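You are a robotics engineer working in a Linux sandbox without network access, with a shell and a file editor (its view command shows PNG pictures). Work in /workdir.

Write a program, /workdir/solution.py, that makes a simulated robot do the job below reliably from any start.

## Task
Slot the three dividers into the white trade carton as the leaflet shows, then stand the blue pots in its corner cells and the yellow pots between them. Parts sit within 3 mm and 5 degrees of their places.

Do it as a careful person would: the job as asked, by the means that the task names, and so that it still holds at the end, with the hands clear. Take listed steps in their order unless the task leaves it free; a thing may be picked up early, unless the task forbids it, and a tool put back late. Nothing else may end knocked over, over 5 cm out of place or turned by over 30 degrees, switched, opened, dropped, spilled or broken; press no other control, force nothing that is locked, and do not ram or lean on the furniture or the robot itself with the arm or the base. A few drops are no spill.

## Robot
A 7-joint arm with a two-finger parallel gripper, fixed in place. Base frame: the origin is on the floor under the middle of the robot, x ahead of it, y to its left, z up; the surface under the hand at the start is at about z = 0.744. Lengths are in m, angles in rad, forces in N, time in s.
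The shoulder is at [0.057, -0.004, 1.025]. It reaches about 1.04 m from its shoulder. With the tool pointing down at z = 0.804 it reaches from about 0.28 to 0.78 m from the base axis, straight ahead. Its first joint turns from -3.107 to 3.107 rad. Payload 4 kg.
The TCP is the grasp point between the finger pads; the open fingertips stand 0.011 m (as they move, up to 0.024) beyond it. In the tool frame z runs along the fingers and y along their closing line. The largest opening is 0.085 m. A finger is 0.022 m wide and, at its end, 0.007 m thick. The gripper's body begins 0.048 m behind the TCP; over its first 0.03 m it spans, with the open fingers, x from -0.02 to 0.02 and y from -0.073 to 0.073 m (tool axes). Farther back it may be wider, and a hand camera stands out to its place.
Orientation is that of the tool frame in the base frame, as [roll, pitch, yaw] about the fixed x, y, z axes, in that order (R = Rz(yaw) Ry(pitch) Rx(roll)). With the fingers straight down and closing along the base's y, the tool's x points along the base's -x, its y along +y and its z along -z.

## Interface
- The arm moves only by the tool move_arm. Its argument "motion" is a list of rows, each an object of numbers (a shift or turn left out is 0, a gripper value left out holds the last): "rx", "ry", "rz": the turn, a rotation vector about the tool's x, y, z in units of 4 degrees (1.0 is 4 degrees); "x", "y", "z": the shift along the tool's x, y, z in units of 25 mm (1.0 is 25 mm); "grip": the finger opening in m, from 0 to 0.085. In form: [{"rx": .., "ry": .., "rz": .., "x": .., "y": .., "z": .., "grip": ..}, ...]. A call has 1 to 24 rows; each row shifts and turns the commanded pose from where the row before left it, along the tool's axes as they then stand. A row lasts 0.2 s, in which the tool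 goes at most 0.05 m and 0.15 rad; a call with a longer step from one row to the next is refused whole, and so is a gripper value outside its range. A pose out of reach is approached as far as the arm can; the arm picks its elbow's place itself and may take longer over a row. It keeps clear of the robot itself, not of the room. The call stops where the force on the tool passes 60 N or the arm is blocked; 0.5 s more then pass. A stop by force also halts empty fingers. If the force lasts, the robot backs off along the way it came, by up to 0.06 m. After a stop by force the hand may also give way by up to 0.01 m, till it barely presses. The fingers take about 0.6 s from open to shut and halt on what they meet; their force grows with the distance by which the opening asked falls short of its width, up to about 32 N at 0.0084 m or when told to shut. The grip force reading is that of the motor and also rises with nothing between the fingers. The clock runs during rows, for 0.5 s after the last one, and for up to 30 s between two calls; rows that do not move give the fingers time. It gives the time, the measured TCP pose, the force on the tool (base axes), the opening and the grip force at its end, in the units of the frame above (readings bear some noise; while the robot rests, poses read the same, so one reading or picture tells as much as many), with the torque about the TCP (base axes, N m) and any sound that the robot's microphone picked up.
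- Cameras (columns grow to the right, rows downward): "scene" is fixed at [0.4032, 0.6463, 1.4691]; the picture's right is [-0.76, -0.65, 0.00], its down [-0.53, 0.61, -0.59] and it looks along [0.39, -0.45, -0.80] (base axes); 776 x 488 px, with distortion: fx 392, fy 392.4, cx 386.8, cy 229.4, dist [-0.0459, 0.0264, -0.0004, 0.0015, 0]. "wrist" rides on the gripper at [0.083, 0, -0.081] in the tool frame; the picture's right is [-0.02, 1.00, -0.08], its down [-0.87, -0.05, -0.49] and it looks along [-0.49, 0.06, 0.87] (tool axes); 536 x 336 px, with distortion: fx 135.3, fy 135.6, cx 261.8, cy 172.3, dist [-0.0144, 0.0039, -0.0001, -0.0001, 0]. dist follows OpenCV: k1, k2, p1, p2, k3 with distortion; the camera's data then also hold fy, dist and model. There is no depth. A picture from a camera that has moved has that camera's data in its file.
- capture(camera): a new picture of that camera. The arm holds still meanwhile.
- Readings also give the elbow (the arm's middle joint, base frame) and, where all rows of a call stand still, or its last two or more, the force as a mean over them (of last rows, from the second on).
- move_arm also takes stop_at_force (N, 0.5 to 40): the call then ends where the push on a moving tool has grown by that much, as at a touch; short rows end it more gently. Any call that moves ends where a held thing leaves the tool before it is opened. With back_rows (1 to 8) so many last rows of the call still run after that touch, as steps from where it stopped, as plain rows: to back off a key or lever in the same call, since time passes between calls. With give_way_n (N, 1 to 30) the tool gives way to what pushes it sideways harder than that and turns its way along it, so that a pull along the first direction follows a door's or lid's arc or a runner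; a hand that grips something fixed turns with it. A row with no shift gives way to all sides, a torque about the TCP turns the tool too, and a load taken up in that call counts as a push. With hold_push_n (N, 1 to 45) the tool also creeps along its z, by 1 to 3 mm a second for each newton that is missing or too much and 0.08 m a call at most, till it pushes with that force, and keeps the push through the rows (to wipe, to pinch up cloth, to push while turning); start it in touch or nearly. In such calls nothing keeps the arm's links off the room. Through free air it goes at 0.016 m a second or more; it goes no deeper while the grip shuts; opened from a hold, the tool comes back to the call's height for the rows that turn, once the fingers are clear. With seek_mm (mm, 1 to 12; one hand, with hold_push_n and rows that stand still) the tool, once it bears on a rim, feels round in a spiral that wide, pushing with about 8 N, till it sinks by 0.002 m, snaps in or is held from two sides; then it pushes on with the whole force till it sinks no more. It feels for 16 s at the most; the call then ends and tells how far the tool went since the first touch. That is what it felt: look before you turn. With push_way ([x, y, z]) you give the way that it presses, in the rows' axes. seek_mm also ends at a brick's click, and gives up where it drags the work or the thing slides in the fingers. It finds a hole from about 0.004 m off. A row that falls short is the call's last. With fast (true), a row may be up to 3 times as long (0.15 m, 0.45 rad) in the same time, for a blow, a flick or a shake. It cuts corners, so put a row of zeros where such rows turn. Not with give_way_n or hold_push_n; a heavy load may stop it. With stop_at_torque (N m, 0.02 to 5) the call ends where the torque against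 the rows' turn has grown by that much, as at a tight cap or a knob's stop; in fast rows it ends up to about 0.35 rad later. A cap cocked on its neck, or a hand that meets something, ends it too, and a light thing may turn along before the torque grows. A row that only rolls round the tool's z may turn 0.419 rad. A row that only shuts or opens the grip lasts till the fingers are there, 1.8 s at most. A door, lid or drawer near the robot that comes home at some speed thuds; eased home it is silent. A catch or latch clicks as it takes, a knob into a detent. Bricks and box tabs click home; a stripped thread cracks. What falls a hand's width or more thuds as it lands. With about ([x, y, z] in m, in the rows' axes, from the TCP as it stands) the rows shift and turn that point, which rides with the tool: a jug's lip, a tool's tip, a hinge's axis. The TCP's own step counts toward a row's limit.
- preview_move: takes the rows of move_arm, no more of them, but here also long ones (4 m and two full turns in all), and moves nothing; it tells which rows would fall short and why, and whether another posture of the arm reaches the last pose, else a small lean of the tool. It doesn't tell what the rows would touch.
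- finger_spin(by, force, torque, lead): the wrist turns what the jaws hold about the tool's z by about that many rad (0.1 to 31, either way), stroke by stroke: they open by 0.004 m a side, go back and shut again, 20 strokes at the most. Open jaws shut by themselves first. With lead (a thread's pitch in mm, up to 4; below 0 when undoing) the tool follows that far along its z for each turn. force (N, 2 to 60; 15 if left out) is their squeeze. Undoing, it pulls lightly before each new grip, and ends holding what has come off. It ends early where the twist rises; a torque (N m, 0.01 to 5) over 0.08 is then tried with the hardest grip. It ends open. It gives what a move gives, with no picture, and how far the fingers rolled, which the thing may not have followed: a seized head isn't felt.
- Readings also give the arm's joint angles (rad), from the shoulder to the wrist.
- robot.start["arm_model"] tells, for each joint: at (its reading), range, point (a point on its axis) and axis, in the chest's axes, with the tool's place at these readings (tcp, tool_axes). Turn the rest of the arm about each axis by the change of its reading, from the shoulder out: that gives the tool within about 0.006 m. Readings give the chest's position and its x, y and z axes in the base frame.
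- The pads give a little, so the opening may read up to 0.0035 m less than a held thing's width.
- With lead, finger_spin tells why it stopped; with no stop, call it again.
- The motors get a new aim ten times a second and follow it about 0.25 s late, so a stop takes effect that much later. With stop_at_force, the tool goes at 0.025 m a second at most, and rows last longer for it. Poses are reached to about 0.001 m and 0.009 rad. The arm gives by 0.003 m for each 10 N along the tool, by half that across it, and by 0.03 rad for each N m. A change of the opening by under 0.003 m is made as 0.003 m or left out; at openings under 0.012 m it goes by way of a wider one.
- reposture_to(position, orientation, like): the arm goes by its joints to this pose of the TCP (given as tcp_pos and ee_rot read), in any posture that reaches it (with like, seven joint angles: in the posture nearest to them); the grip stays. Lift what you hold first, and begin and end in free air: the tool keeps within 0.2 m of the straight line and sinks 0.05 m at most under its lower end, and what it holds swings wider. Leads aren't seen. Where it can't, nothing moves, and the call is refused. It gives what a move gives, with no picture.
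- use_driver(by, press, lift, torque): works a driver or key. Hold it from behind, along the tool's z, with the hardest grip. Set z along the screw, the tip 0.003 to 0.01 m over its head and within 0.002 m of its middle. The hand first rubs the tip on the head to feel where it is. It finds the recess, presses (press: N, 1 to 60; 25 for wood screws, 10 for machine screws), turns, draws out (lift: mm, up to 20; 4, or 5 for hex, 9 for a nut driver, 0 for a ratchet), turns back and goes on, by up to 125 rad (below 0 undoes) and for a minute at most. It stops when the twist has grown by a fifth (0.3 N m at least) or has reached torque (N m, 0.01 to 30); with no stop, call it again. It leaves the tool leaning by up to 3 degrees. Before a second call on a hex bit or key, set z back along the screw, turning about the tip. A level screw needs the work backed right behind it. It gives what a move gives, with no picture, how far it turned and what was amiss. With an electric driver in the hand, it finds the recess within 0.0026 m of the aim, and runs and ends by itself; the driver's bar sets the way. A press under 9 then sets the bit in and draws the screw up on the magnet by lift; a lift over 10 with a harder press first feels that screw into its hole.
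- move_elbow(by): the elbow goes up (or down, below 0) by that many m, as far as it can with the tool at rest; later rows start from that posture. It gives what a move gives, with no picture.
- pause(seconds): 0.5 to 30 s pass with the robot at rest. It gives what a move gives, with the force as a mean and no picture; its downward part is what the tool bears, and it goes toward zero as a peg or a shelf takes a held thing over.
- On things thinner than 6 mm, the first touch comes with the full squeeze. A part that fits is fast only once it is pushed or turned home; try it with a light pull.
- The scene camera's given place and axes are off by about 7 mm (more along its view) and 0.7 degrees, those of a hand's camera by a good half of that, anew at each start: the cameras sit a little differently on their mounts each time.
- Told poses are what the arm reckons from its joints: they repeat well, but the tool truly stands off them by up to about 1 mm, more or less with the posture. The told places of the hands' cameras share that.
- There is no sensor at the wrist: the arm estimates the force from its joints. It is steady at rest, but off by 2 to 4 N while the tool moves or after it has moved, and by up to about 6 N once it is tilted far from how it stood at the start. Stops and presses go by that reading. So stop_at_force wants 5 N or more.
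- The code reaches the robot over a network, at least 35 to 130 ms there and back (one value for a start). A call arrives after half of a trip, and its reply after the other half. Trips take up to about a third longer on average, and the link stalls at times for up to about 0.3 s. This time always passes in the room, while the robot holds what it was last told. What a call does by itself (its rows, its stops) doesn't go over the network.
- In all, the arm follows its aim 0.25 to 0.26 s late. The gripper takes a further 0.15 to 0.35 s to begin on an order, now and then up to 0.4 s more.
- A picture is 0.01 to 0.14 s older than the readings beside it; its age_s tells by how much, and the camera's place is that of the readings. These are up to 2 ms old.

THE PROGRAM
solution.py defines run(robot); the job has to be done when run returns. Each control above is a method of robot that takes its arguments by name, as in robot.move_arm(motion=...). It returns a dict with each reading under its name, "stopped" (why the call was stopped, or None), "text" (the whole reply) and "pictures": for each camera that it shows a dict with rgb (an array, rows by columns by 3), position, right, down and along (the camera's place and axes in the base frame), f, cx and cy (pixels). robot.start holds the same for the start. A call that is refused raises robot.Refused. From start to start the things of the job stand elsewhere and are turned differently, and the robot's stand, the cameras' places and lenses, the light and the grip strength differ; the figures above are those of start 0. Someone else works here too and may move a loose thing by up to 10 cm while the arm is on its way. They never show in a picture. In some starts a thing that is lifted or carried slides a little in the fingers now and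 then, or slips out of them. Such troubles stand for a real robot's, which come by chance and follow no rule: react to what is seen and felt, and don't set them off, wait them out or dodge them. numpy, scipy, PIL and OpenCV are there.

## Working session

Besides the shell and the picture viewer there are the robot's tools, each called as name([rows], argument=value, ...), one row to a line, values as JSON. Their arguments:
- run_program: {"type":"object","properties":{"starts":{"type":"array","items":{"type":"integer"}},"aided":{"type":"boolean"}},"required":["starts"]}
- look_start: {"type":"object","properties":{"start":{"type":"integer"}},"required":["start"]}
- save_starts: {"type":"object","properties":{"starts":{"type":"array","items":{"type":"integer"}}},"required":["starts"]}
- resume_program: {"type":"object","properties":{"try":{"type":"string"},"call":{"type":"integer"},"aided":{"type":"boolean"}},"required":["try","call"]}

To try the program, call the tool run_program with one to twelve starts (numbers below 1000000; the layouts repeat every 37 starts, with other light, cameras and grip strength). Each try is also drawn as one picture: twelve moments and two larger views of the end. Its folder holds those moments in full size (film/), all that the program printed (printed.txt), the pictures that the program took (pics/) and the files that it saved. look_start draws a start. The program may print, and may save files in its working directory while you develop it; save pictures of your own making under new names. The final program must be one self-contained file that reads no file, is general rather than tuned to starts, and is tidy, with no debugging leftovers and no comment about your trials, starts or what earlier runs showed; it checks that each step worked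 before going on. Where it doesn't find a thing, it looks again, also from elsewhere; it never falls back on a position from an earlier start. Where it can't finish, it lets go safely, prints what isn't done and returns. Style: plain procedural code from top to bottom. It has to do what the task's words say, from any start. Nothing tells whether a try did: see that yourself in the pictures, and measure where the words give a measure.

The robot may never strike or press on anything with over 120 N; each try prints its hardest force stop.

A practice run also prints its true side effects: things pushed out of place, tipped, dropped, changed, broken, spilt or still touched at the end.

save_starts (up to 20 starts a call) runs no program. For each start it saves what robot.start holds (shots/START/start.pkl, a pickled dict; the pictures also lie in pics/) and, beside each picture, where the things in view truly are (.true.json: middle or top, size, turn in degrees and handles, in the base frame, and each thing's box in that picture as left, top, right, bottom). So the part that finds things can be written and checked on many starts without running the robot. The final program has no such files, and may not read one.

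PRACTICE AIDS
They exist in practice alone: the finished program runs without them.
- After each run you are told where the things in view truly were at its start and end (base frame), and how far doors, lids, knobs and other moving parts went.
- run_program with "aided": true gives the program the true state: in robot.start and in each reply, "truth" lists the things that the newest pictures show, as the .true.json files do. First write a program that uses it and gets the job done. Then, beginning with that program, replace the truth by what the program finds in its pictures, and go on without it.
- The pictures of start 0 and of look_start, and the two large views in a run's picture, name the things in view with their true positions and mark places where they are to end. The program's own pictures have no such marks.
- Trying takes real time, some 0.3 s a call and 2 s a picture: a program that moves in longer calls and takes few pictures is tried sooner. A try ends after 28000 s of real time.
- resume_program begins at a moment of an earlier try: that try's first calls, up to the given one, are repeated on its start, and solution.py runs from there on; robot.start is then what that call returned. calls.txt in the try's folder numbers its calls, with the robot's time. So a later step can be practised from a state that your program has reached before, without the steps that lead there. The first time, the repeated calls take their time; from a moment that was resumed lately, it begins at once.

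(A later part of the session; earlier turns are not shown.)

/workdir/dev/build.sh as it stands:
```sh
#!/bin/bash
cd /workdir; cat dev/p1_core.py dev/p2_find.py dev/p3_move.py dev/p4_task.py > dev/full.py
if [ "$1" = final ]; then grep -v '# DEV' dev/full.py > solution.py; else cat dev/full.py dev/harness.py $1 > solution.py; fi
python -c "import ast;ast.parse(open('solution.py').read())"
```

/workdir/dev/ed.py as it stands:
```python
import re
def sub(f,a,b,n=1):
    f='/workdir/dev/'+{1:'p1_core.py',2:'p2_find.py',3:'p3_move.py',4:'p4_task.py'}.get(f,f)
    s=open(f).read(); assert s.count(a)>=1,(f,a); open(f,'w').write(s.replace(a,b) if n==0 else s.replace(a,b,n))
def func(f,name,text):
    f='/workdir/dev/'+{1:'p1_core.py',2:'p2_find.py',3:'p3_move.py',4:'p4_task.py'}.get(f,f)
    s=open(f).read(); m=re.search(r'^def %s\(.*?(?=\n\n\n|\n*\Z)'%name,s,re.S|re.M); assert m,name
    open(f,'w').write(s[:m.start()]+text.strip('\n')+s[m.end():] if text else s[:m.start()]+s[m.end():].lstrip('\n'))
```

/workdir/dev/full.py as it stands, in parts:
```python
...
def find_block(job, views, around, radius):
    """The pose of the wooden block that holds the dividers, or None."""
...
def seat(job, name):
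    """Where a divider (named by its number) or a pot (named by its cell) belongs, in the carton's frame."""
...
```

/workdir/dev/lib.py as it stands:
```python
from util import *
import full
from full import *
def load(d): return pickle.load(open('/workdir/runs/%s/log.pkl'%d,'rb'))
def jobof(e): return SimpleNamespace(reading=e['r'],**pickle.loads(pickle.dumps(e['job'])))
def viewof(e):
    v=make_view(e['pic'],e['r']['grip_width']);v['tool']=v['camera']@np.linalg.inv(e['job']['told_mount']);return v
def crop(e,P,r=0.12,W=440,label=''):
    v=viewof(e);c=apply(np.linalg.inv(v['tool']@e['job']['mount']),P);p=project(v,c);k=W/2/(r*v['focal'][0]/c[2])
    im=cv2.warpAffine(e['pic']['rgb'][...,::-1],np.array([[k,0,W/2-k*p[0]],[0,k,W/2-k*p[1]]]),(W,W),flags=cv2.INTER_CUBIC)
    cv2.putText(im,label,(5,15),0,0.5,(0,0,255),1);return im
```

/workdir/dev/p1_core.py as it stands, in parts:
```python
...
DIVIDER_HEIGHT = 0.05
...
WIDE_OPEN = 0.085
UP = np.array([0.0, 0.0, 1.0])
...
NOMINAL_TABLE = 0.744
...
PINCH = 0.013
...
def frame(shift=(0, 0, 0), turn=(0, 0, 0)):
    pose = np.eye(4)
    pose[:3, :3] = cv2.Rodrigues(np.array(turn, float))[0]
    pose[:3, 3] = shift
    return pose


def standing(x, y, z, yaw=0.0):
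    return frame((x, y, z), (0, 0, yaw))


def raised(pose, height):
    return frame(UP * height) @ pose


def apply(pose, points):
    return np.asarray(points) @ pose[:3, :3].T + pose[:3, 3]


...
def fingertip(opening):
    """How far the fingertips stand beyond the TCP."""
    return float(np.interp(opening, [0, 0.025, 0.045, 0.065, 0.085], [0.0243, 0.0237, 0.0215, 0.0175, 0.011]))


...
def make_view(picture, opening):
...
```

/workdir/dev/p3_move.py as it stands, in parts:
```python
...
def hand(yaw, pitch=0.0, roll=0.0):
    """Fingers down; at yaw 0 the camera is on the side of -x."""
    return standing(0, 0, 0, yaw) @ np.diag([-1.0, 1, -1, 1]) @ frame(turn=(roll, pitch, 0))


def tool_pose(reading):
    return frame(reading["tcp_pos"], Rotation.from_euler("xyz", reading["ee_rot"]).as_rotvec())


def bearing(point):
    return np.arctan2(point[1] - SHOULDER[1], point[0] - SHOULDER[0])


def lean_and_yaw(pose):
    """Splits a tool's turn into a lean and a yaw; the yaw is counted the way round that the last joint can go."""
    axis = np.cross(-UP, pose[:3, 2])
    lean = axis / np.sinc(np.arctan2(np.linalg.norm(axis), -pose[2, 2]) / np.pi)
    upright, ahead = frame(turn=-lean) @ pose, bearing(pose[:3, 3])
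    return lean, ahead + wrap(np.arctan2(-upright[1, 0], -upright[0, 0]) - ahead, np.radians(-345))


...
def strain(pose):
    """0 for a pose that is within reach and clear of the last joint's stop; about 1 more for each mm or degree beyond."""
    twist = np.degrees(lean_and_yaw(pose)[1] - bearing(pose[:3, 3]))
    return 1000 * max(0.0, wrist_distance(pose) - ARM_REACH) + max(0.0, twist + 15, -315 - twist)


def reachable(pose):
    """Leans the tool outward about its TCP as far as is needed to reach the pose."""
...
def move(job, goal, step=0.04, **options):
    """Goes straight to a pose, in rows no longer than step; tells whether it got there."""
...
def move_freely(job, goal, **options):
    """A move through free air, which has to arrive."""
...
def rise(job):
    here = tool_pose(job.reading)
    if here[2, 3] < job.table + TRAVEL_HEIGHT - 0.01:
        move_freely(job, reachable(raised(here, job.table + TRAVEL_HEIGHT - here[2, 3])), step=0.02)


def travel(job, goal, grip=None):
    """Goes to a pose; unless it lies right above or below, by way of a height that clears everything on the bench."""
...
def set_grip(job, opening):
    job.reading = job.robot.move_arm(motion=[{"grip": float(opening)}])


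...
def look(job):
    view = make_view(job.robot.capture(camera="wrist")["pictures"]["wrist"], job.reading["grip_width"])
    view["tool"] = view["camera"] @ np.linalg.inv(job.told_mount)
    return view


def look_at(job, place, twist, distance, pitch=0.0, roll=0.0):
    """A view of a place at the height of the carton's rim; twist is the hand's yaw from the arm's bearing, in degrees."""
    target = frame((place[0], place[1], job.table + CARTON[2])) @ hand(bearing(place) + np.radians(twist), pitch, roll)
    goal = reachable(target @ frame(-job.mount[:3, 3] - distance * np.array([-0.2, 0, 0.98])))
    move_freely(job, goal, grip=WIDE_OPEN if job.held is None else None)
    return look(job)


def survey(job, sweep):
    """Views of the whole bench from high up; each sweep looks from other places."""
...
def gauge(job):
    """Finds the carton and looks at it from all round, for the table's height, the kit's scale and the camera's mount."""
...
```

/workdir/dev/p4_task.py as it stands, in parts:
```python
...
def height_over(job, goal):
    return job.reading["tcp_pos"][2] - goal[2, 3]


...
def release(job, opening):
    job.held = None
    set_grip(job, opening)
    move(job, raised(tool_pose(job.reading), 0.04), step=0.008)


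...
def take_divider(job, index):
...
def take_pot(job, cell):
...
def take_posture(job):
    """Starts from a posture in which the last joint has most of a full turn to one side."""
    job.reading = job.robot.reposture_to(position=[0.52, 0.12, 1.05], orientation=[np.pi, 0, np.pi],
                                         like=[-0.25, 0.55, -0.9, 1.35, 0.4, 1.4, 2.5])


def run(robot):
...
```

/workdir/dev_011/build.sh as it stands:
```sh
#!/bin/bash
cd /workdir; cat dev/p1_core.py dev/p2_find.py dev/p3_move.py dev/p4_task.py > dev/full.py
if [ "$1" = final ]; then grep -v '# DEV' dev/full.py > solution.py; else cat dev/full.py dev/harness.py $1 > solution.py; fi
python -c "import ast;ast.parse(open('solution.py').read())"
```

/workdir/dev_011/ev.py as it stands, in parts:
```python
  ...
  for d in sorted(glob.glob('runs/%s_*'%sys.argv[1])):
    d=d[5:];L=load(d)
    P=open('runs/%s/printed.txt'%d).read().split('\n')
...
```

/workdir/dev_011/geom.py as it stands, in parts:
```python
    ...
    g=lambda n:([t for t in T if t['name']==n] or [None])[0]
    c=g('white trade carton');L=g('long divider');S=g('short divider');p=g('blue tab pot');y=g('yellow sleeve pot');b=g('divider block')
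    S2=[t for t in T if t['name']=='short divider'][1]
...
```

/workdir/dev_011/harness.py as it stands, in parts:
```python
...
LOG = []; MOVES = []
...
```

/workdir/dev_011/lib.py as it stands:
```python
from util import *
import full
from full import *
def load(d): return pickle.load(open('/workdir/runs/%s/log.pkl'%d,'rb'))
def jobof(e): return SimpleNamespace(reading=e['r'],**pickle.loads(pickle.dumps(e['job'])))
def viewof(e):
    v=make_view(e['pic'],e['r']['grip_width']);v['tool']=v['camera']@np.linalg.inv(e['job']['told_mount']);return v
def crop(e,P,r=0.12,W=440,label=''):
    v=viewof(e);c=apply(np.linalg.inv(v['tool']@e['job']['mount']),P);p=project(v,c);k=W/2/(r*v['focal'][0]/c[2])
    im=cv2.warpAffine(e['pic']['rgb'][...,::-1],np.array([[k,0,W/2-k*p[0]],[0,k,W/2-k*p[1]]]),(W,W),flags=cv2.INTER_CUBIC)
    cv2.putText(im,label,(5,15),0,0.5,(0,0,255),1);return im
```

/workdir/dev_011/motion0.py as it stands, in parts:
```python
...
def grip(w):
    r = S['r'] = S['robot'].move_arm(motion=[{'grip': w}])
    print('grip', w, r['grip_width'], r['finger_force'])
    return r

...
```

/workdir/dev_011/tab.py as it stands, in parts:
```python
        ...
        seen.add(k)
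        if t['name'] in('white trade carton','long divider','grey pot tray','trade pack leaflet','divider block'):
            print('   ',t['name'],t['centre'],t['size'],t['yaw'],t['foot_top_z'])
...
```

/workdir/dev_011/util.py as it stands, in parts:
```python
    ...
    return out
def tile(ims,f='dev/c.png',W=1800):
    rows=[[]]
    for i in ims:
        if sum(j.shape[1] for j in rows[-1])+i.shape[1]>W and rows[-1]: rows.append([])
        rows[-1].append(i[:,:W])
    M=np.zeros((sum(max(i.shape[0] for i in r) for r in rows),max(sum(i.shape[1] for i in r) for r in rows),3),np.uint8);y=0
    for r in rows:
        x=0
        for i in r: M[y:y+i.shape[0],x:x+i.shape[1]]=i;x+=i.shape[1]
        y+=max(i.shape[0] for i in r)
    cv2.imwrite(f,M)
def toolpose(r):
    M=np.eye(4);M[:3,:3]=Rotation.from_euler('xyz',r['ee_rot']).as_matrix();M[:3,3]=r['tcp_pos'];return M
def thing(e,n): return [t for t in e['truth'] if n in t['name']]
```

```bash
cd /workdir; sed -i 's/d=d\[5:\];L=load(d)/d=d[5:]\n    try: L=load(d)\n    except Exception: print(d,"NO LOG");continue/' dev/ev.py; python dev/ev.py 012; python dev/slips.py 012; ls -la runs/012_start20; tail -3 runs/012_start20/printed.txt; tail -3 runs/012_start20/calls.txt | cut -c1-200; free -m
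```

```text
012_start12 9: l1.4 s0.9/0d/T2 s0.5/-1d b0.5 b0.5 b0.3 b2.0 y1.8 y0.7 ['585.0']
      SETBACK ([(0, -0.5)],) a pot is off the middle of its cell
      SETBACK ([(0, 0.5)],) a pot is off the middle of its cell
      SETBACK ([(-1, 0.5)],) a pot is off the middle of its cell
012_start14 9: l1.0 s1.1/2d s0.9/0d b0.5 b1.2 b1.4 b0.9 y2.2 y0.8 ['499.3']
012_start15 9: l1.0 s0.8/0d s1.2/-1d b0.5 b0.9 b0.5 b1.3 y0.9 y1.4 ['498.6']
012_start18 9: l1.4 s1.3/1d s1.1/0d b2.0 b1.7 b0.2 b0.5 y2.5 y1.1 ['530.0']
      SETBACK ([(1, -0.5)],) a pot is off the middle of its cell
      SETBACK ([(0, -0.5), (0, 0.5), (-1, -0.5), (-1, 0.5), (1, -0.5), (1, 0.5)],) a pot is off the middle of its cell
012_start20 NO LOG
012_start22 9: l0.0 s0.2/2d s0.2/-1d b1.3 b1.0 b0.6 b0.4 y1.1 y0.2 ['499.4']
012_start23 8: l1.0 s1.0/-1d s1.0/-1d b1.5 b1.5 b1.8 y1.1 y1.0 ['913.0']
      SETBACK ([(-1, 0.5)],) a pot is off the middle of its cell
      SETBACK ([(1, 0.5)],) the part is not in the fingers
      SETBACK ([(1, 0.5)],) a blue pot is not to be seen
      SETBACK ([(1, 0.5)],) a blue pot is not to be seen
      SETBACK ([(1, 0.5)],) a blue pot is not to be seen
      SETBACK ([(1, 0.5)],) a blue pot is not to be seen
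      SETBACK ([(1, 0.5)],) a blue pot is not to be seen
      Not done: pot 6 (blue): a blue pot is not to be seen.
      SETBACK ([(0, -0.5), (0, 0.5), (-1, -0.5), (-1, 0.5), (1, -0.5), (1, 0.5)],) a blue pot is not to be seen
      SETBACK ([(0, -0.5), (0, 0.5), (-1, -0.5), (-1, 0.5), (1, -0.5), (1, 0.5)],) a blue pot is not to be seen
      SETBACK ([(0, -0.5), (0, 0.5), (-1, -0.5), (-1, 0.5), (1, -0.5), (1, 0.5)],) a blue pot is not to be seen
      SETBACK ([(0, -0.5), (0, 0.5), (-1, -0.5), (-1, 0.5), (1, -0.5), (1, 0.5)],) a blue pot is not to be seen
      SETBACK ([(0, -0.5), (0, 0.5), (-1, -0.5), (-1, 0.5), (1, -0.5), (1, 0.5)],) a blue pot is not to be seen
      SETBACK ([(0, -0.5), (0, 0.5), (-1, -0.5), (-1, 0.5), (1, -0.5), (1, 0.5)],) a blue pot is not to be seen
      Not done: the last check of the pots: a blue pot is not to be seen.
012_start24 9: l1.0 s1.2/-1d s1.2/-1d b0.8 b1.8 b0.9 b0.5 y1.1 y2.2 ['590.5']
      SETBACK (0,) the part is not in the fingers
      SETBACK ([(-1, 0.5)],) a pot is off the middle of its cell
      SETBACK ([(0, -0.5), (0, 0.5), (-1, -0.5), (-1, 0.5), (1, -0.5), (1, 0.5)],) a pot is off the middle of its cell
      SETBACK ([(0, -0.5), (0, 0.5), (-1, -0.5), (-1, 0.5), (1, -0.5), (1, 0.5)],) a pot is off the middle of its cell
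012_start25 9: l1.0 s1.2/0d s1.0/0d b1.0 b1.4 b0.1 b0.4 y0.6 y0.6 ['548.1']
      SETBACK ([(0, -0.5)],) the pot does not stay in place
      SETBACK ([(-1, 0.5)],) a pot is off the middle of its cell
012_start26 9: l1.0 s0.5/1d s0.6/-1d b1.0 b0.4 b0.1 b1.4 y0.6 y1.0 ['525.6']
      SETBACK ([(-1, -0.5)],) a pot is off the middle of its cell
012_start5 9: l0.0 s0.3/0d s0.3/-1d b0.5 b0.7 b1.4 b0.7 y0.3 y0.3 ['492.4']
012_start8 9: l1.4 s1.0/0d s1.8/1d b1.3 b0.6 b1.4 b1.4 y0.6 y1.4 ['520.3']
      SETBACK ([(-1, 0.5)],) a pot is off the middle of its cell
012_start18 87 slide short divider /hover/travel/move_freely/move dt 6.1 [-0.4  0.2  6.4] 0 1
012_start23 48 slide long divider slot_divider/take_divider/move dt 1.9 [ 0.4  0.8 16.3] 0 0
012_start23 323 OUT blue tab pot tempt/fill_cells/take_pot/move dt 2.2 [ 0.  0. 51.] -> [ 30. -54. -50.] 100
012_start24 48 OUT long divider slot_divider/take_divider/move dt 1.9 [-0. -1. 49.] -> [  1.  -4. -19.] 2
012_start25 48 slide long divider slot_divider/take_divider/move dt 2.0 [-0.3  0.  24. ] 0 1
total 1556
drwxr-xr-x  4 agent agent    4096 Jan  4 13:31 .
drwxr-xr-x 56 agent agent    4096 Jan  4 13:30 ..
-rw-r--r--  1 agent agent     570 Jan  1  1970 calls.txt
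drwxr-xr-x  2 agent agent    4096 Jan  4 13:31 film
-rw-r--r--  1 agent agent 1509030 Jan  1  1970 film.png
drwxr-xr-x  2 agent agent    4096 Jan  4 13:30 pics
-rw-r--r--  1 agent agent    2099 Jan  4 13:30 printed.txt
-rw-r--r--  1 agent agent   53947 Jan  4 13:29 solution.py
[27] pic 11 attempt/slot_divider/take_divider/find_stock/seek/survey t=49
[29] pic 12 attempt/slot_divider/take_divider/find_stock/seek/survey t=51
[31] pic 13 attempt/slot_divider/take_divider/find_stock/seek/survey t=53
29 51.3 s capture
30 52.9 s move_arm
31 53.0 s capture
               total        used        free      shared  buff/cache   available
Mem:            3984         522        2411          13        1282        3462
Swap:              0           0           0
```

```bash
cd /workdir; dmesg 2>/dev/null | tail -3; cat > dev/t18.py <<'E'
from lib import *
import re
R=[]
for d in sorted(sum([glob.glob('runs/%s_*'%a) for a in sys.argv[1:]],[])):
    try: L=load(d[5:])
    except Exception: continue
    M=pickle.load(open(d+'/moves.pkl','rb'))
    P=open(d+'/printed.txt').read()
    for i,e in enumerate(L):
        if 'check_pots/overview' not in e['tag']: continue
        txt=P.split('pic %d '%i)[1].split(' pic ')[0]
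        ms=re.findall(r'inspect (\(.*?\)) \[(.*?)\] \S+ (\S+)',txt)
        if len(ms)!=1: continue
        cell=eval(ms[0][0]);me=np.array(ms[0][1].split(),float)[:2]
        job=jobof(e);c=thing(e,'carton')[0];C=standing(*c['centre'][:2],job.table,np.arctan2(job.carton[1,0],job.carton[0,0]))
        S=np.linalg.inv(C@seat(job,cell))
        tr=lambda m:min([apply(S,t['centre'])[:2]*1000 for t in m['truth'] if t['name'].endswith('pot')],key=np.linalg.norm)
        k=max(j for j,m in enumerate(M) if m['n']<e['n'] and m['tag'].endswith('release/set_grip'))
        if e['n']-M[k]['n']>5: continue
        S2=np.linalg.inv(job.carton@seat(job,cell))
        bel=apply(S2@toolpose(M[k-1])@job.in_hand,[0,0,.037])[:2]*1000
        R.append(np.r_[me,tr(e),tr(M[k-1]),bel,apply(S,job.carton[:3,3])[:2]*1000-apply(S,C[:3,3])[:2]*1000])
        if np.linalg.norm(me)>1.9 or np.linalg.norm(tr(e))>2.1: print(d[9:],cell,'meas',me,ms[0][2],'true',tr(e),'before release',tr(M[k-1]),'believed',bel,'carton err',R[-1][8:],'f',round(e['pic']['f']))
R=np.array(R);rms=lambda a:np.sqrt((a**2).mean(0))
print(len(R),'meas',rms(R[:,:2]),'true',rms(R[:,2:4]),'meas-true',rms(R[:,:2]-R[:,2:4]),'release',rms(R[:,2:4]-R[:,4:6]),'believed',rms(R[:,6:8]),'carton',rms(R[:,8:]))
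E
python dev/t18.py 012; cat > /tmp/m.py <<'E'
import sys;sys.path.insert(0,'/workdir/dev')
from lib import *
import resource
L=load('012_start5');print(resource.getrusage(0).ru_maxrss//1000)
find_block(jobof(L[13]),[viewof(x) for x in L[11:14]],(.55,.15),.55);print(resource.getrusage(0).ru_maxrss//1000)
E
python /tmp/m.py | grep -v '?'
```

```text
start12 (0, -0.5) meas [1.28 1.92] 0.82 true [1.27 1.98] before release [1.35 0.57] believed [ 0.33 -0.45] carton err [-0.39 -0.18] f 199
start12 (0, 0.5) meas [ 0.17 -2.12] 0.84 true [-0.61 -1.24] before release [-0.61 -1.24] believed [-0.13 -0.45] carton err [-1.33 -0.18] f 199
start12 (-1, 0.5) meas [ 1.48 -3.27] 0.63 true [ 0.47 -2.52] before release [-0.27 -1.85] believed [-0.08 -1.14] carton err [-1.34 -0.51] f 199
start14 (0, -0.5) meas [-0.25  1.76] 0.83 true [-1.66  1.71] before release [-1.66  1.71] believed [-0.04  0.33] carton err [-1.    0.61] f 152
start18 (0, -0.5) meas [ 1.36 -1.21] 0.88 true [ 1.16 -2.14] before release [ 1.12 -1.14] believed [ 0.35 -0.53] carton err [ 0.32 -0.58] f 146
start18 (1, -0.5) meas [-0.98 -1.77] 0.62 true [ 0.5  -2.07] before release [-0.5  -2.11] believed [ 0.55 -0.5 ] carton err [ 0.2 -0.7] f 146
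start23 (-1, 0.5) meas [ 1.9  -1.35] 0.73 true [ 0.92 -1.18] before release [ 0.92 -1.18] believed [ 0.73 -0.16] carton err [0.09 0.14] f 180
start24 (0, 0.5) meas [ 1.12 -1.37] 0.8 true [ 1.19 -1.82] before release [ 1.19 -1.82] believed [ 0.26 -0.85] carton err [0.36 0.05] f 189
start24 (-1, 0.5) meas [ 1.58 -1.36] 0.68 true [ 0.97 -1.18] before release [ 0.97 -1.18] believed [ 0.43 -0.55] carton err [ 0.2  -0.03] f 189
start25 (-1, 0.5) meas [ 1.99 -0.78] 0.75 true [ 0.84 -1.02] before release [ 0.84 -1.02] believed [ 0.45 -0.16] carton err [-0.22 -0.16] f 159
start26 (-1, -0.5) meas [1.87 1.27] 0.75 true [1.23 1.2 ] before release [0.15 0.28] believed [0.12 0.4 ] carton err [ 0.74 -0.76] f 147
start8 (-1, 0.5) meas [ 2.17 -0.24] 0.71 true [0.43 0.08] before release [0.43 0.08] believed [ 0.56 -0.13] carton err [0.91 0.36] f 141
74 meas [0.91 0.97] true [0.79 0.94] meas-true [0.84 0.54] release [0.44 0.45] believed [0.37 0.39] carton [0.71 0.53]
130
682
```

View /workdir/runs/012_start23/film.png

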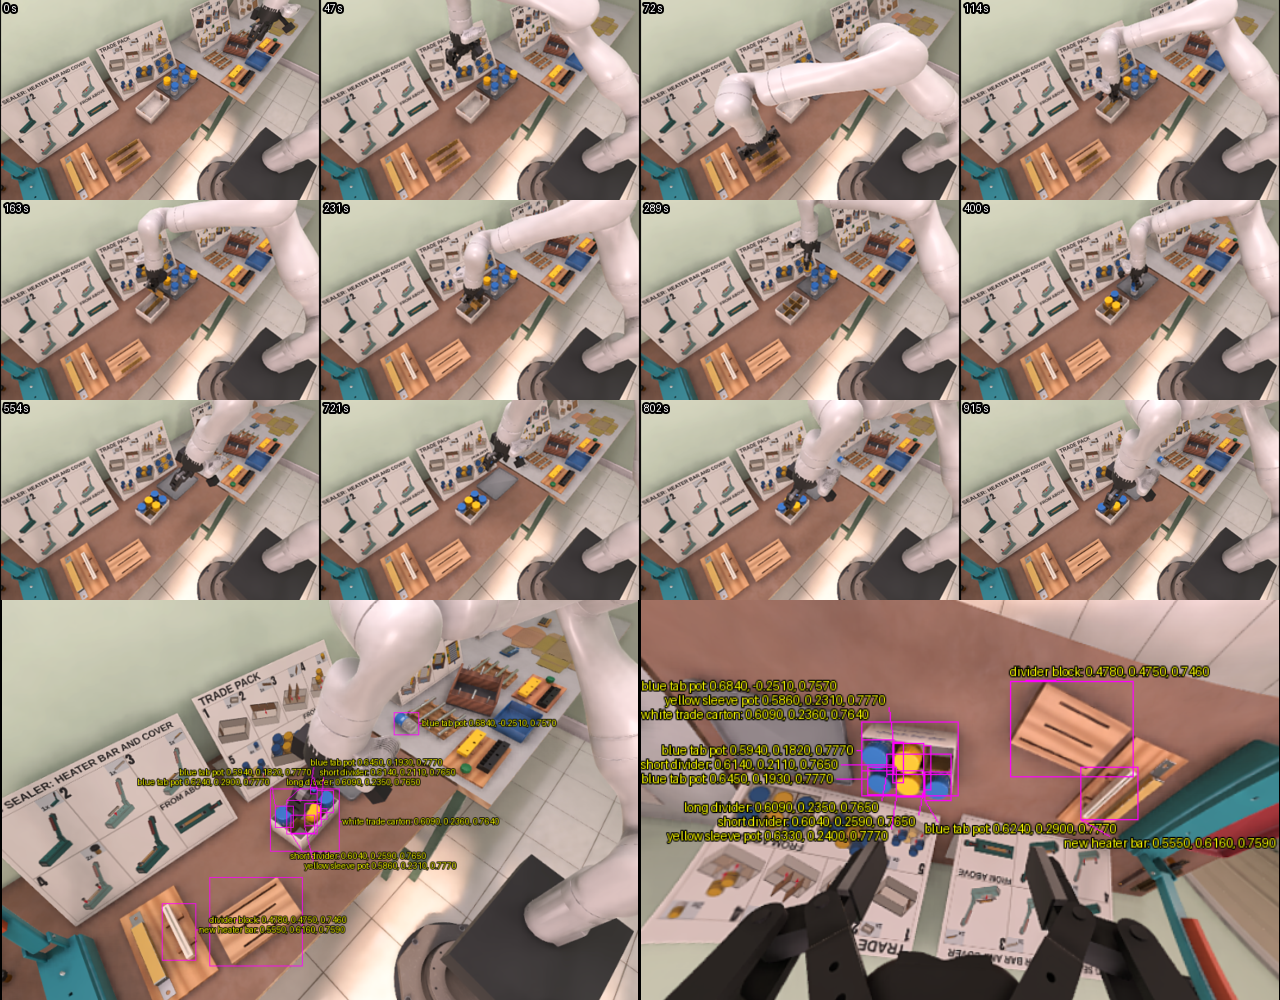

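```bash
cd /workdir; cat > /tmp/m.py <<'E'
import sys;sys.path.insert(0,'/workdir/dev')
from lib import *
L=load('012_start23');ims=[]
k=[i for i,e in enumerate(L) if e['n']>323][0]
for e in (L[k],L[k+1],L[k+2]):
    t=[t for t in thing(e,'tab pot') if t['tilt']>20][0];print(t)
    ims.append(crop(e,np.array(t['centre']),0.07,400,e['tag'][-20:]))
for d in ('012_start23','012_start12','012_start8'):
    L=load(d)
    e=[e for e in L if e['tag'].endswith('take_pot')][0]
    t=max(thing(e,'sleeve pot'),key=lambda t:np.linalg.norm(np.subtract(t['centre'],e['r']['tcp_pos'])));print(t)
    e=L[4] if d!='012_start12' else L[7]
    ims.append(crop(e,np.array(thing(e,'pot tray')[0]['centre'])+[0,0,.03],0.11,400,d))
cv2.imwrite('dev/c.png',np.vstack([np.hstack(ims[i:i+3]) for i in range(0,len(ims),3)]))
M=pickle.load(open('runs/012_start23/moves.pkl','rb'))
for m in M:
    if 321<=m['n']<=326: print(m['n'],m['tcp_pos'],m['ee_rot'],m['grip_width'],m['finger_force'],[(t['centre'],t['tilt']) for t in thing(m,'tab pot') if t['centre'][1]<.1])
E
python /tmp/m.py
```

```text
{'name': 'blue tab pot', 'centre': [0.684, -0.251, 0.757], 'size': [0.041, 0.041, 0.072], 'yaw': -96.0, 'tilt': 89, 'foot_top_z': [0.731, 0.784]}
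{'name': 'blue tab pot', 'centre': [0.684, -0.251, 0.757], 'size': [0.041, 0.041, 0.072], 'yaw': -96.0, 'tilt': 89, 'foot_top_z': [0.731, 0.784]}
{'name': 'blue tab pot', 'centre': [0.684, -0.251, 0.757], 'size': [0.041, 0.041, 0.072], 'yaw': -96.0, 'tilt': 89, 'foot_top_z': [0.731, 0.784]}
{'name': 'yellow sleeve pot', 'centre': [0.62, -0.079, 0.777], 'size': [0.041, 0.041, 0.072], 'yaw': -65.0, 'tilt': 0, 'foot_top_z': [0.741, 0.814]}
{'name': 'yellow sleeve pot', 'centre': [0.39, -0.223, 0.779], 'size': [0.043, 0.043, 0.077], 'yaw': -120.0, 'tilt': 0, 'foot_top_z': [0.741, 0.818]}
{'name': 'yellow sleeve pot', 'centre': [0.506, -0.095, 0.775], 'size': [0.043, 0.043, 0.076], 'yaw': -37.0, 'tilt': 0, 'foot_top_z': [0.737, 0.813]}
321 [0.7013, -0.0655, 0.8154] [-3.142, 0.0, 1.04] 0.0571 0.1 [([0.702, -0.065, 0.777], 0)]
322 [0.7016, -0.0655, 0.8158] [-3.142, -0.002, 1.04] 0.0403 25.0 [([0.702, -0.065, 0.777], 0)]
323 [0.702, -0.0653, 0.8665] [3.14, -0.002, 1.04] 0.0 20.3 [([0.732, -0.12, 0.766], 100)]
324 [0.7021, -0.0655, 0.9259] [3.14, -0.002, 1.04] 0.0 21.2 [([0.684, -0.251, 0.757], 89)]
325 [0.7022, -0.0652, 1.036] [3.14, -0.002, 1.04] 0.0 20.7 [([0.684, -0.251, 0.757], 89)]
326 [0.5781, -0.0456, 1.0356] [-3.138, 0.25, 2.756] 0.0848 0.0 [([0.684, -0.251, 0.757], 89)]
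```

View /workdir/dev/c.png

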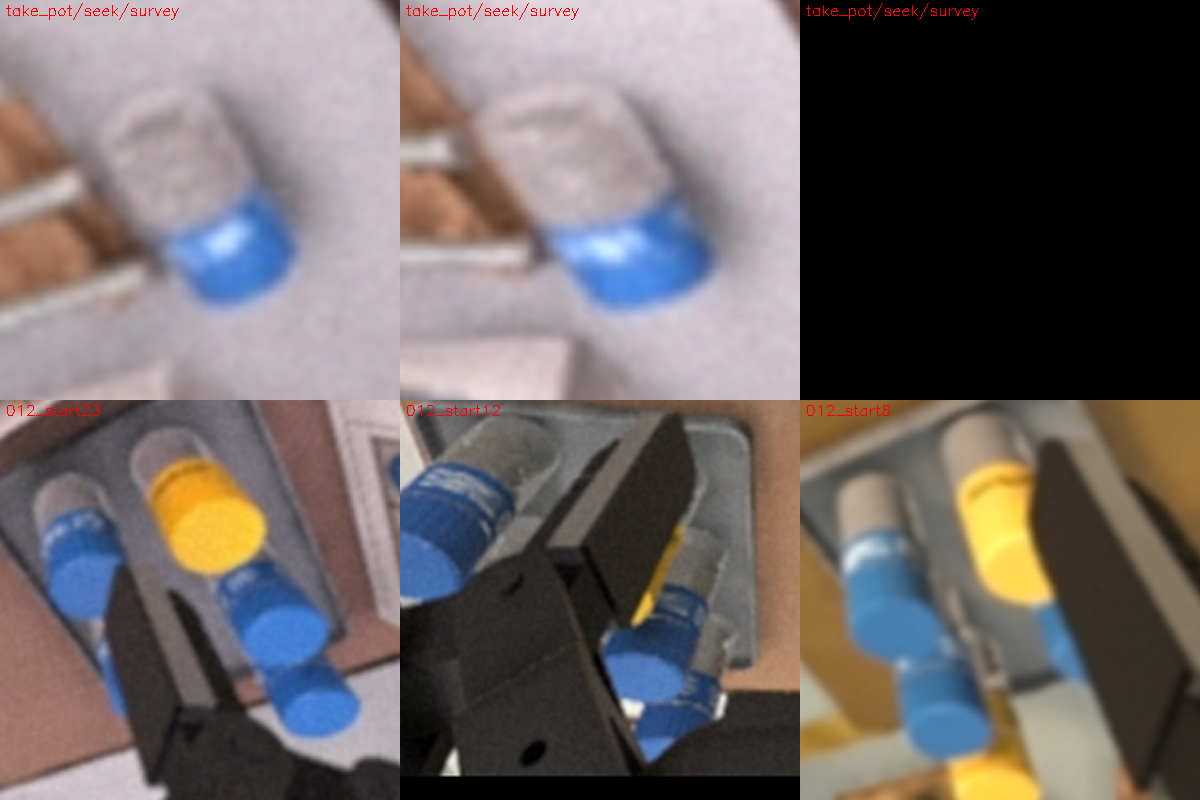

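```bash
cd /workdir/dev; python - <<'E'
from ed import *
func(1,'hidden','''
def hidden(boxes, eye, points):
    """Tells for each point whether a box lies between it and the eye."""
    low, high, covered = boxes[:, 0] + 0.00002 - eye, boxes[:, 1] - 0.00002 - eye, []
    for ray in np.array_split(points - eye, 1 + len(points) // 5000):
        ray = np.where(abs(ray) < 1e-9, 1e-9, ray)[:, None, :]
        first, second = low / ray, high / ray
        enter, leave = np.minimum(first, second).max(2), np.maximum(first, second).min(2)
        covered.append(((enter < leave) & (enter < 0.998) & (leave > 0)).any(1))
    return np.concatenate(covered)
''')
E
cat > x1.py <<'E'
def experiment(robot):
    mount = np.linalg.inv(tool_pose(robot.start)) @ make_view(robot.start["pictures"]["wrist"], WIDE_OPEN)["camera"]
    job = SimpleNamespace(robot=robot, reading=robot.start, told_mount=mount, mount=mount, scale=1.0, table=NOMINAL_TABLE,
                          gauged=False, carton=None, block=None, pots=[], inside={}, held=None, in_hand=None, taken_from=None)
    run.job = job
    def T(n='long divider'): return [t for t in LOG[-1]['truth'] if n in t['name']]
    def say(s): look(job); print('NOTE', s, T(), job.reading['grip_width'], job.reading['finger_force'], job.reading['wrist_force'], job.reading['joint angles'])
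    take_posture(job); gauge(job); take_divider(job, 0)
    rise(job)
    p = job.carton[:3, 3] * [1, 1, 1]; a = bearing(p); p = p - 0.0 * UP
    # lay it down in front of the block
    p = (job.carton[:3, 3] + job.block[:3, 3]) / 2 + 0.11 * np.array([np.cos(a), np.sin(a), 0])
    goal = standing(*p, a + np.pi / 2) @ frame(turn=(0.3, 0, 0)) @ standing(0, 0, 0.006, 0) @ np.linalg.inv(job.in_hand)
    if strain(goal) > 0: goal = standing(*p, a + np.pi / 2) @ frame(turn=(0.3, 0, 0)) @ standing(0, 0, 0.006, np.pi) @ np.linalg.inv(job.in_hand)
    travel(job, goal); release(job, 0.085); rise(job); say('dropped')
    t = T()[0]; H = DIVIDER_HEIGHT * job.scale
    g = min((frame((*t['centre'][:2], job.table + fingertip(H))) @ hand(np.radians(t['yaw']) + y) for y in (0, np.pi)), key=strain)
    travel(job, raised(g, 0.03), grip=H + 0.012); say('above')
    move(job, raised(g, 0.02)); move(job, raised(g, -0.006), step=0.002, stop_at_force=6)
    print('NOTE touch', height_over(job, g))
    move(job, raised(tool_pose(job.reading), 0.0035)); set_grip(job, H - 0.004); z = job.reading['tcp_pos'][2] - job.table
    say('pinched'); move(job, raised(g, 0.05), step=0.008); say('lifted')
    pot = min(T(' pot')[:6], key=lambda t: t['centre'][1]); b = bearing(pot['centre']) + np.pi / 2 - 0.5
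    way = np.array([np.cos(b), np.sin(b), 0]); lid = np.array([*pot['centre'][:2], pot['foot_top_z'][1]])
    g = min((frame(lid - 0.013 * way + UP * z) @ hand(b + y) for y in (np.pi / 2, -np.pi / 2)), key=strain)
    travel(job, raised(g, 0.03)); move(job, raised(g, 0.001), step=0.003, stop_at_force=6); release(job, H + 0.012); say('laid')
    foot = lid + (H / 2 - 0.013) * way + UP * 0.002
    held = standing(*foot, b - np.pi / 2) @ frame(turn=(np.radians(58), 0, 0))
    g = min((held @ frame(UP * (H - 0.012)) @ hand(y) @ frame(-UP * PINCH) for y in (0, np.pi)), key=lambda g: strain(g) + abs(lean_and_yaw(g)[1] - bearing(lid) + 2.8))
    rise(job); here = tool_pose(job.reading); step = np.linalg.inv(here) @ g
    for k in (1, 6):
        numbers = np.r_[k * step[:3, 3] / 0.025, Rotation.from_matrix(step[:3, :3]).as_rotvec(degrees=True) / 4]
        print('NOTE', robot.r.preview_move(motion=[dict(zip(("x", "y", "z", "rx", "ry", "rz"), numbers.tolist()))]))
    travel(job, g @ frame(-UP * 0.05), grip=0.066); say('before'); move(job, g, step=0.004, stop_at_force=7); say('in')
    set_grip(job, 0); say('shut'); move(job, raised(g, 0.04), step=0.008); say('up')
    print('NOTE', apply(np.linalg.inv(tool_pose(job.reading)), T()[0]['centre']))
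    move(job, frame(g[:3, 3] + UP * 0.08) @ hand(lean_and_yaw(g)[1])); say('upright')
E
./build.sh dev/x1.py
```

```text
(no output)
```

run_program(starts=[22], aided=true)

```text
start 22: the program ran to its end; ended at 129 s after 87 calls; force stops 0; side effects: tc long is still touched; picture: runs/013_start22/film.png
truly, at the start (base frame, m): white trade carton middle [0.587, 0.054, 0.765], turned -97.0 degrees; long divider middle [0.568, 0.248, 0.77], turned 104.0 degrees; short divider middle [0.531, 0.239, 0.77], turned 104.0 degrees; short divider middle [0.494, 0.229, 0.77], turned 104.0 degrees; blue tab pot middle [0.502, -0.11, 0.779], turned 146.0 degrees; blue tab pot middle [0.549, -0.223, 0.779], turned 146.0 degrees; blue tab pot middle [0.522, -0.284, 0.779], turned -143.0 degrees; blue tab pot middle [0.473, -0.164, 0.779], turned -128.0 degrees; yellow sleeve pot middle [0.581, -0.147, 0.779], turned -129.0 degrees; yellow sleeve pot middle [0.433, -0.231, 0.779], turned -125.0 degrees; grey pot tray middle [0.51, -0.192, 0.745], turned -117.0 degrees; divider block middle [0.531, 0.239, 0.747], turned -76.0 degrees; trade pack leaflet middle [0.815, -0.13, 0.87], turned -90.0 degrees
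truly, at the end (base frame, m): white trade carton middle [0.587, 0.054, 0.765], turned -97.0 degrees; long divider middle [0.495, -0.299, 0.885], turned 120.0 degrees; short divider middle [0.531, 0.239, 0.77], turned 104.0 degrees; short divider middle [0.494, 0.229, 0.77], turned 104.0 degrees; blue tab pot middle [0.502, -0.11, 0.779], turned 146.0 degrees; blue tab pot middle [0.549, -0.223, 0.779], turned 146.0 degrees; blue tab pot middle [0.52, -0.285, 0.779], turned -143.0 degrees; blue tab pot middle [0.473, -0.164, 0.779], turned -128.0 degrees; yellow sleeve pot middle [0.581, -0.147, 0.779], turned -129.0 degrees; yellow sleeve pot middle [0.433, -0.231, 0.779], turned -125.0 degrees; grey pot tray middle [0.51, -0.192, 0.745], turned -117.0 degrees; green knob middle [0.351, -0.398, 0.756], turned 86.0 degrees; grid bar middle [0.484, -0.508, 0.761], turned -109.0 degrees; grid bar middle [0.527, -0.523, 0.761], turned -109.0 degrees; yellow clamp strip middle [0.385, -0.52, 0.758], turned 176.0 degrees; bar rest middle [0.548, -0.53, 0.749], turned -109.0 degrees
truly, parts that move: bag sealer arm turns from 0 (shut) to 108 (open) degrees: 108 at the start, 108 to 108 on the way, 108 at the end
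```

```bash
cd /workdir; grep -A3 "NOTE\|CRASH" runs/013_start22/printed.txt | grep -v ' pic ' | sed "s/'name': 'long divider', //; s/'size': [^]]*], //" | cut -c1-420
```

```text
NOTE dropped [{'centre': [0.695, 0.162, 0.739], 'yaw': 96.0, 'tilt': 90, 'foot_top_z': [0.738, 0.741]}] 0.0848 0.1 [2.2, 1.3, -0.7] [0.162, 1.157, -0.447, 0.344, 0.349, 1.838, 1.36]
NOTE above [{'centre': [0.695, 0.162, 0.739], 'yaw': 96.0, 'tilt': 90, 'foot_top_z': [0.738, 0.741]}] 0.062 0.0 [0.3, 2.0, 1.8] [0.239, 1.073, -0.03, 0.92, 0.033, 1.148, -1.735]
[60] STOP experiment/move stopped in row 13: the force on the tool changed by as much as was asked; the commanded pose now lies on the r [0.2, 2.2, 2.9] [-0.35, 0.11, -0.05] 0.062 [0.234, 1.114, -0.03, 0.942, 0.024, 1.087, -1.723]
NOTE touch -0.0009980913871312502
NOTE pinched [{'centre': [0.696, 0.162, 0.739], 'yaw': 96.0, 'tilt': 90, 'foot_top_z': [0.738, 0.741]}] 0.0496 17.0 [-1.0, 2.4, 0.4] [0.236, 1.11, -0.026, 0.935, 0.024, 1.1, -1.73]
NOTE lifted [{'centre': [0.696, 0.163, 0.788], 'yaw': 96.0, 'tilt': 90, 'foot_top_z': [0.787, 0.79]}] 0.0496 17.6 [1.3, 0.0, -1.6] [0.237, 1.049, -0.024, 0.906, 0.021, 1.189, -1.721]
NOTE laid [{'centre': [0.511, -0.29, 0.817], 'yaw': 120.0, 'tilt': 90, 'foot_top_z': [0.816, 0.819]}] 0.062 0.1 [2.6, 0.9, -0.8] [-0.635, 0.689, -0.101, 1.419, 0.073, 1.035, -0.532]
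NOTE {'stopped': None, 'text': 'every row is in reach', 'every row is in reach': '', 'truth': [{'name': 'white trade carton', 'centre': [0.587, 0.054, 0.765], 'yaw': -97.0, 'tilt': 0, 'foot_top_z': [0.738, 0.793]}, {'centre': [0.511, -0.29, 0.817], 'size': [0.147, 0.003, 0.05], 'yaw': 120.0, 'tilt': 90, 'foot_top_z': [0.816, 0.819]}, {'name': 'short divider', 'centre': [0.531, 0.239, 0.77], 'size': [0.096, 0.003, 0.0
NOTE {'stopped': None, 'text': 'every row is in reach', 'every row is in reach': '', 'truth': [{'name': 'white trade carton', 'centre': [0.587, 0.054, 0.765], 'yaw': -97.0, 'tilt': 0, 'foot_top_z': [0.738, 0.793]}, {'centre': [0.511, -0.29, 0.817], 'size': [0.147, 0.003, 0.05], 'yaw': 120.0, 'tilt': 90, 'foot_top_z': [0.816, 0.819]}, {'name': 'short divider', 'centre': [0.531, 0.239, 0.77], 'size': [0.096, 0.003, 0.0
NOTE before [{'centre': [0.511, -0.29, 0.817], 'yaw': 120.0, 'tilt': 90, 'foot_top_z': [0.816, 0.819]}] 0.0659 0.1 [1.4, -0.5, 1.9] [-1.614, 0.988, -0.665, 1.717, -0.66, 0.82, 0.632]
NOTE in [{'centre': [0.511, -0.29, 0.817], 'yaw': 120.0, 'tilt': 90, 'foot_top_z': [0.816, 0.819]}] 0.0659 0.1 [1.3, -3.0, 1.8] [-1.552, 1.052, -0.707, 1.738, -0.677, 0.686, 0.651]
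NOTE shut [{'centre': [0.525, -0.282, 0.826], 'yaw': 120.0, 'tilt': 118, 'foot_top_z': [0.813, 0.839]}] 0.0032 38.8 [2.3, -2.8, 3.7] [-1.557, 1.056, -0.71, 1.738, -0.679, 0.688, 0.654]
NOTE up [{'centre': [0.524, -0.283, 0.862], 'yaw': 120.0, 'tilt': 122, 'foot_top_z': [0.847, 0.876]}] 0.0028 38.6 [1.8, -0.6, 0.1] [-1.552, 0.963, -0.707, 1.733, -0.682, 0.747, 0.578]
NOTE [1.73721791e-04 1.14976688e-05 4.03104166e-02]
NOTE upright [{'centre': [0.496, -0.299, 0.885], 'yaw': 120.0, 'tilt': 179, 'foot_top_z': [0.86, 0.911]}] 0.0028 38.7 [2.1, 1.1, 1.1] [-0.639, 0.618, -0.052, 1.393, 0.03, 1.129, -0.469]
END t 128.3 cpu 8.787237067 pics 30
                                                                                                                                                                                                                                                                                                                                                                                                                                    
```

```bash
cd /workdir/dev; cat > x2.py <<'E'
def experiment(robot):
    mount = np.linalg.inv(tool_pose(robot.start)) @ make_view(robot.start["pictures"]["wrist"], WIDE_OPEN)["camera"]
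    job = SimpleNamespace(robot=robot, reading=robot.start, told_mount=mount, mount=mount, scale=1.0, table=NOMINAL_TABLE,
                          gauged=False, carton=None, block=None, pots=[], inside={}, held=None, in_hand=None, taken_from=None)
    run.job = job
    rng = np.random.default_rng(int(robot.start['pictures']['wrist']['f'] * 1000))
    take_posture(job); gauge(job)
    def drop(h, lateral, w):
        here = raised(tool_pose(job.reading), h); move(job, reachable(here)); here = tool_pose(job.reading)
        job.held = None; way = (job.carton - here)[:3, 3] * [1, 1, 0]; way /= np.linalg.norm(way)
        move(job, reachable(frame(way * lateral) @ here), step=max(lateral / 5, 0.001), grip=w)
        rise(job)
    def after_divider(poses):
        for p in poses: move_freely(job, p, grip=WIDE_OPEN); look(job)
    def after_pot(place):
        look_at(job, place, -30, 0.24, roll=0.15); look_at(job, place, -120, 0.22); survey(job, 0)
        for t in LOG[-3]['truth']:
            if t['name'].endswith('pot') and t['tilt'] > 10 and t['centre'][2] > 0.7 and not any(np.linalg.norm(np.subtract(t['centre'], s)) < 0.01 for s in seen):
                seen.append(t['centre']); near_pot(np.array(t['centre']))
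    def near_pot(place): look_at(job, place, -30, 0.24, roll=0.15); look_at(job, place, -120, 0.22)
    seen = []
    for index in range(3):
        try:
            take_divider(job, index)
            poses = [tool_pose(e['r']) for e in LOG[-5:-1]]
            drop(rng.uniform(-0.02, 0.07), rng.choice([0.002, 0.01, 0.03, 0.12]), 0.015)
            after_divider(poses)
        except Setback as s: print('SETBACK', s)
        job.inside[index] = seat(job, index)
    for cell in [(0, 0.5), (1, 0.5), (1, -0.5)]:
        try:
            take_pot(job, cell); place = tool_pose(job.reading)[:3, 3]
            drop(rng.uniform(0.04, 0.06), rng.choice([0.02, 0.05, 0.1]), 0.05)
            after_pot(place)
        except Setback as s: print('SETBACK', s)
E
./build.sh dev/x2.py
```

```text
(no output)
```

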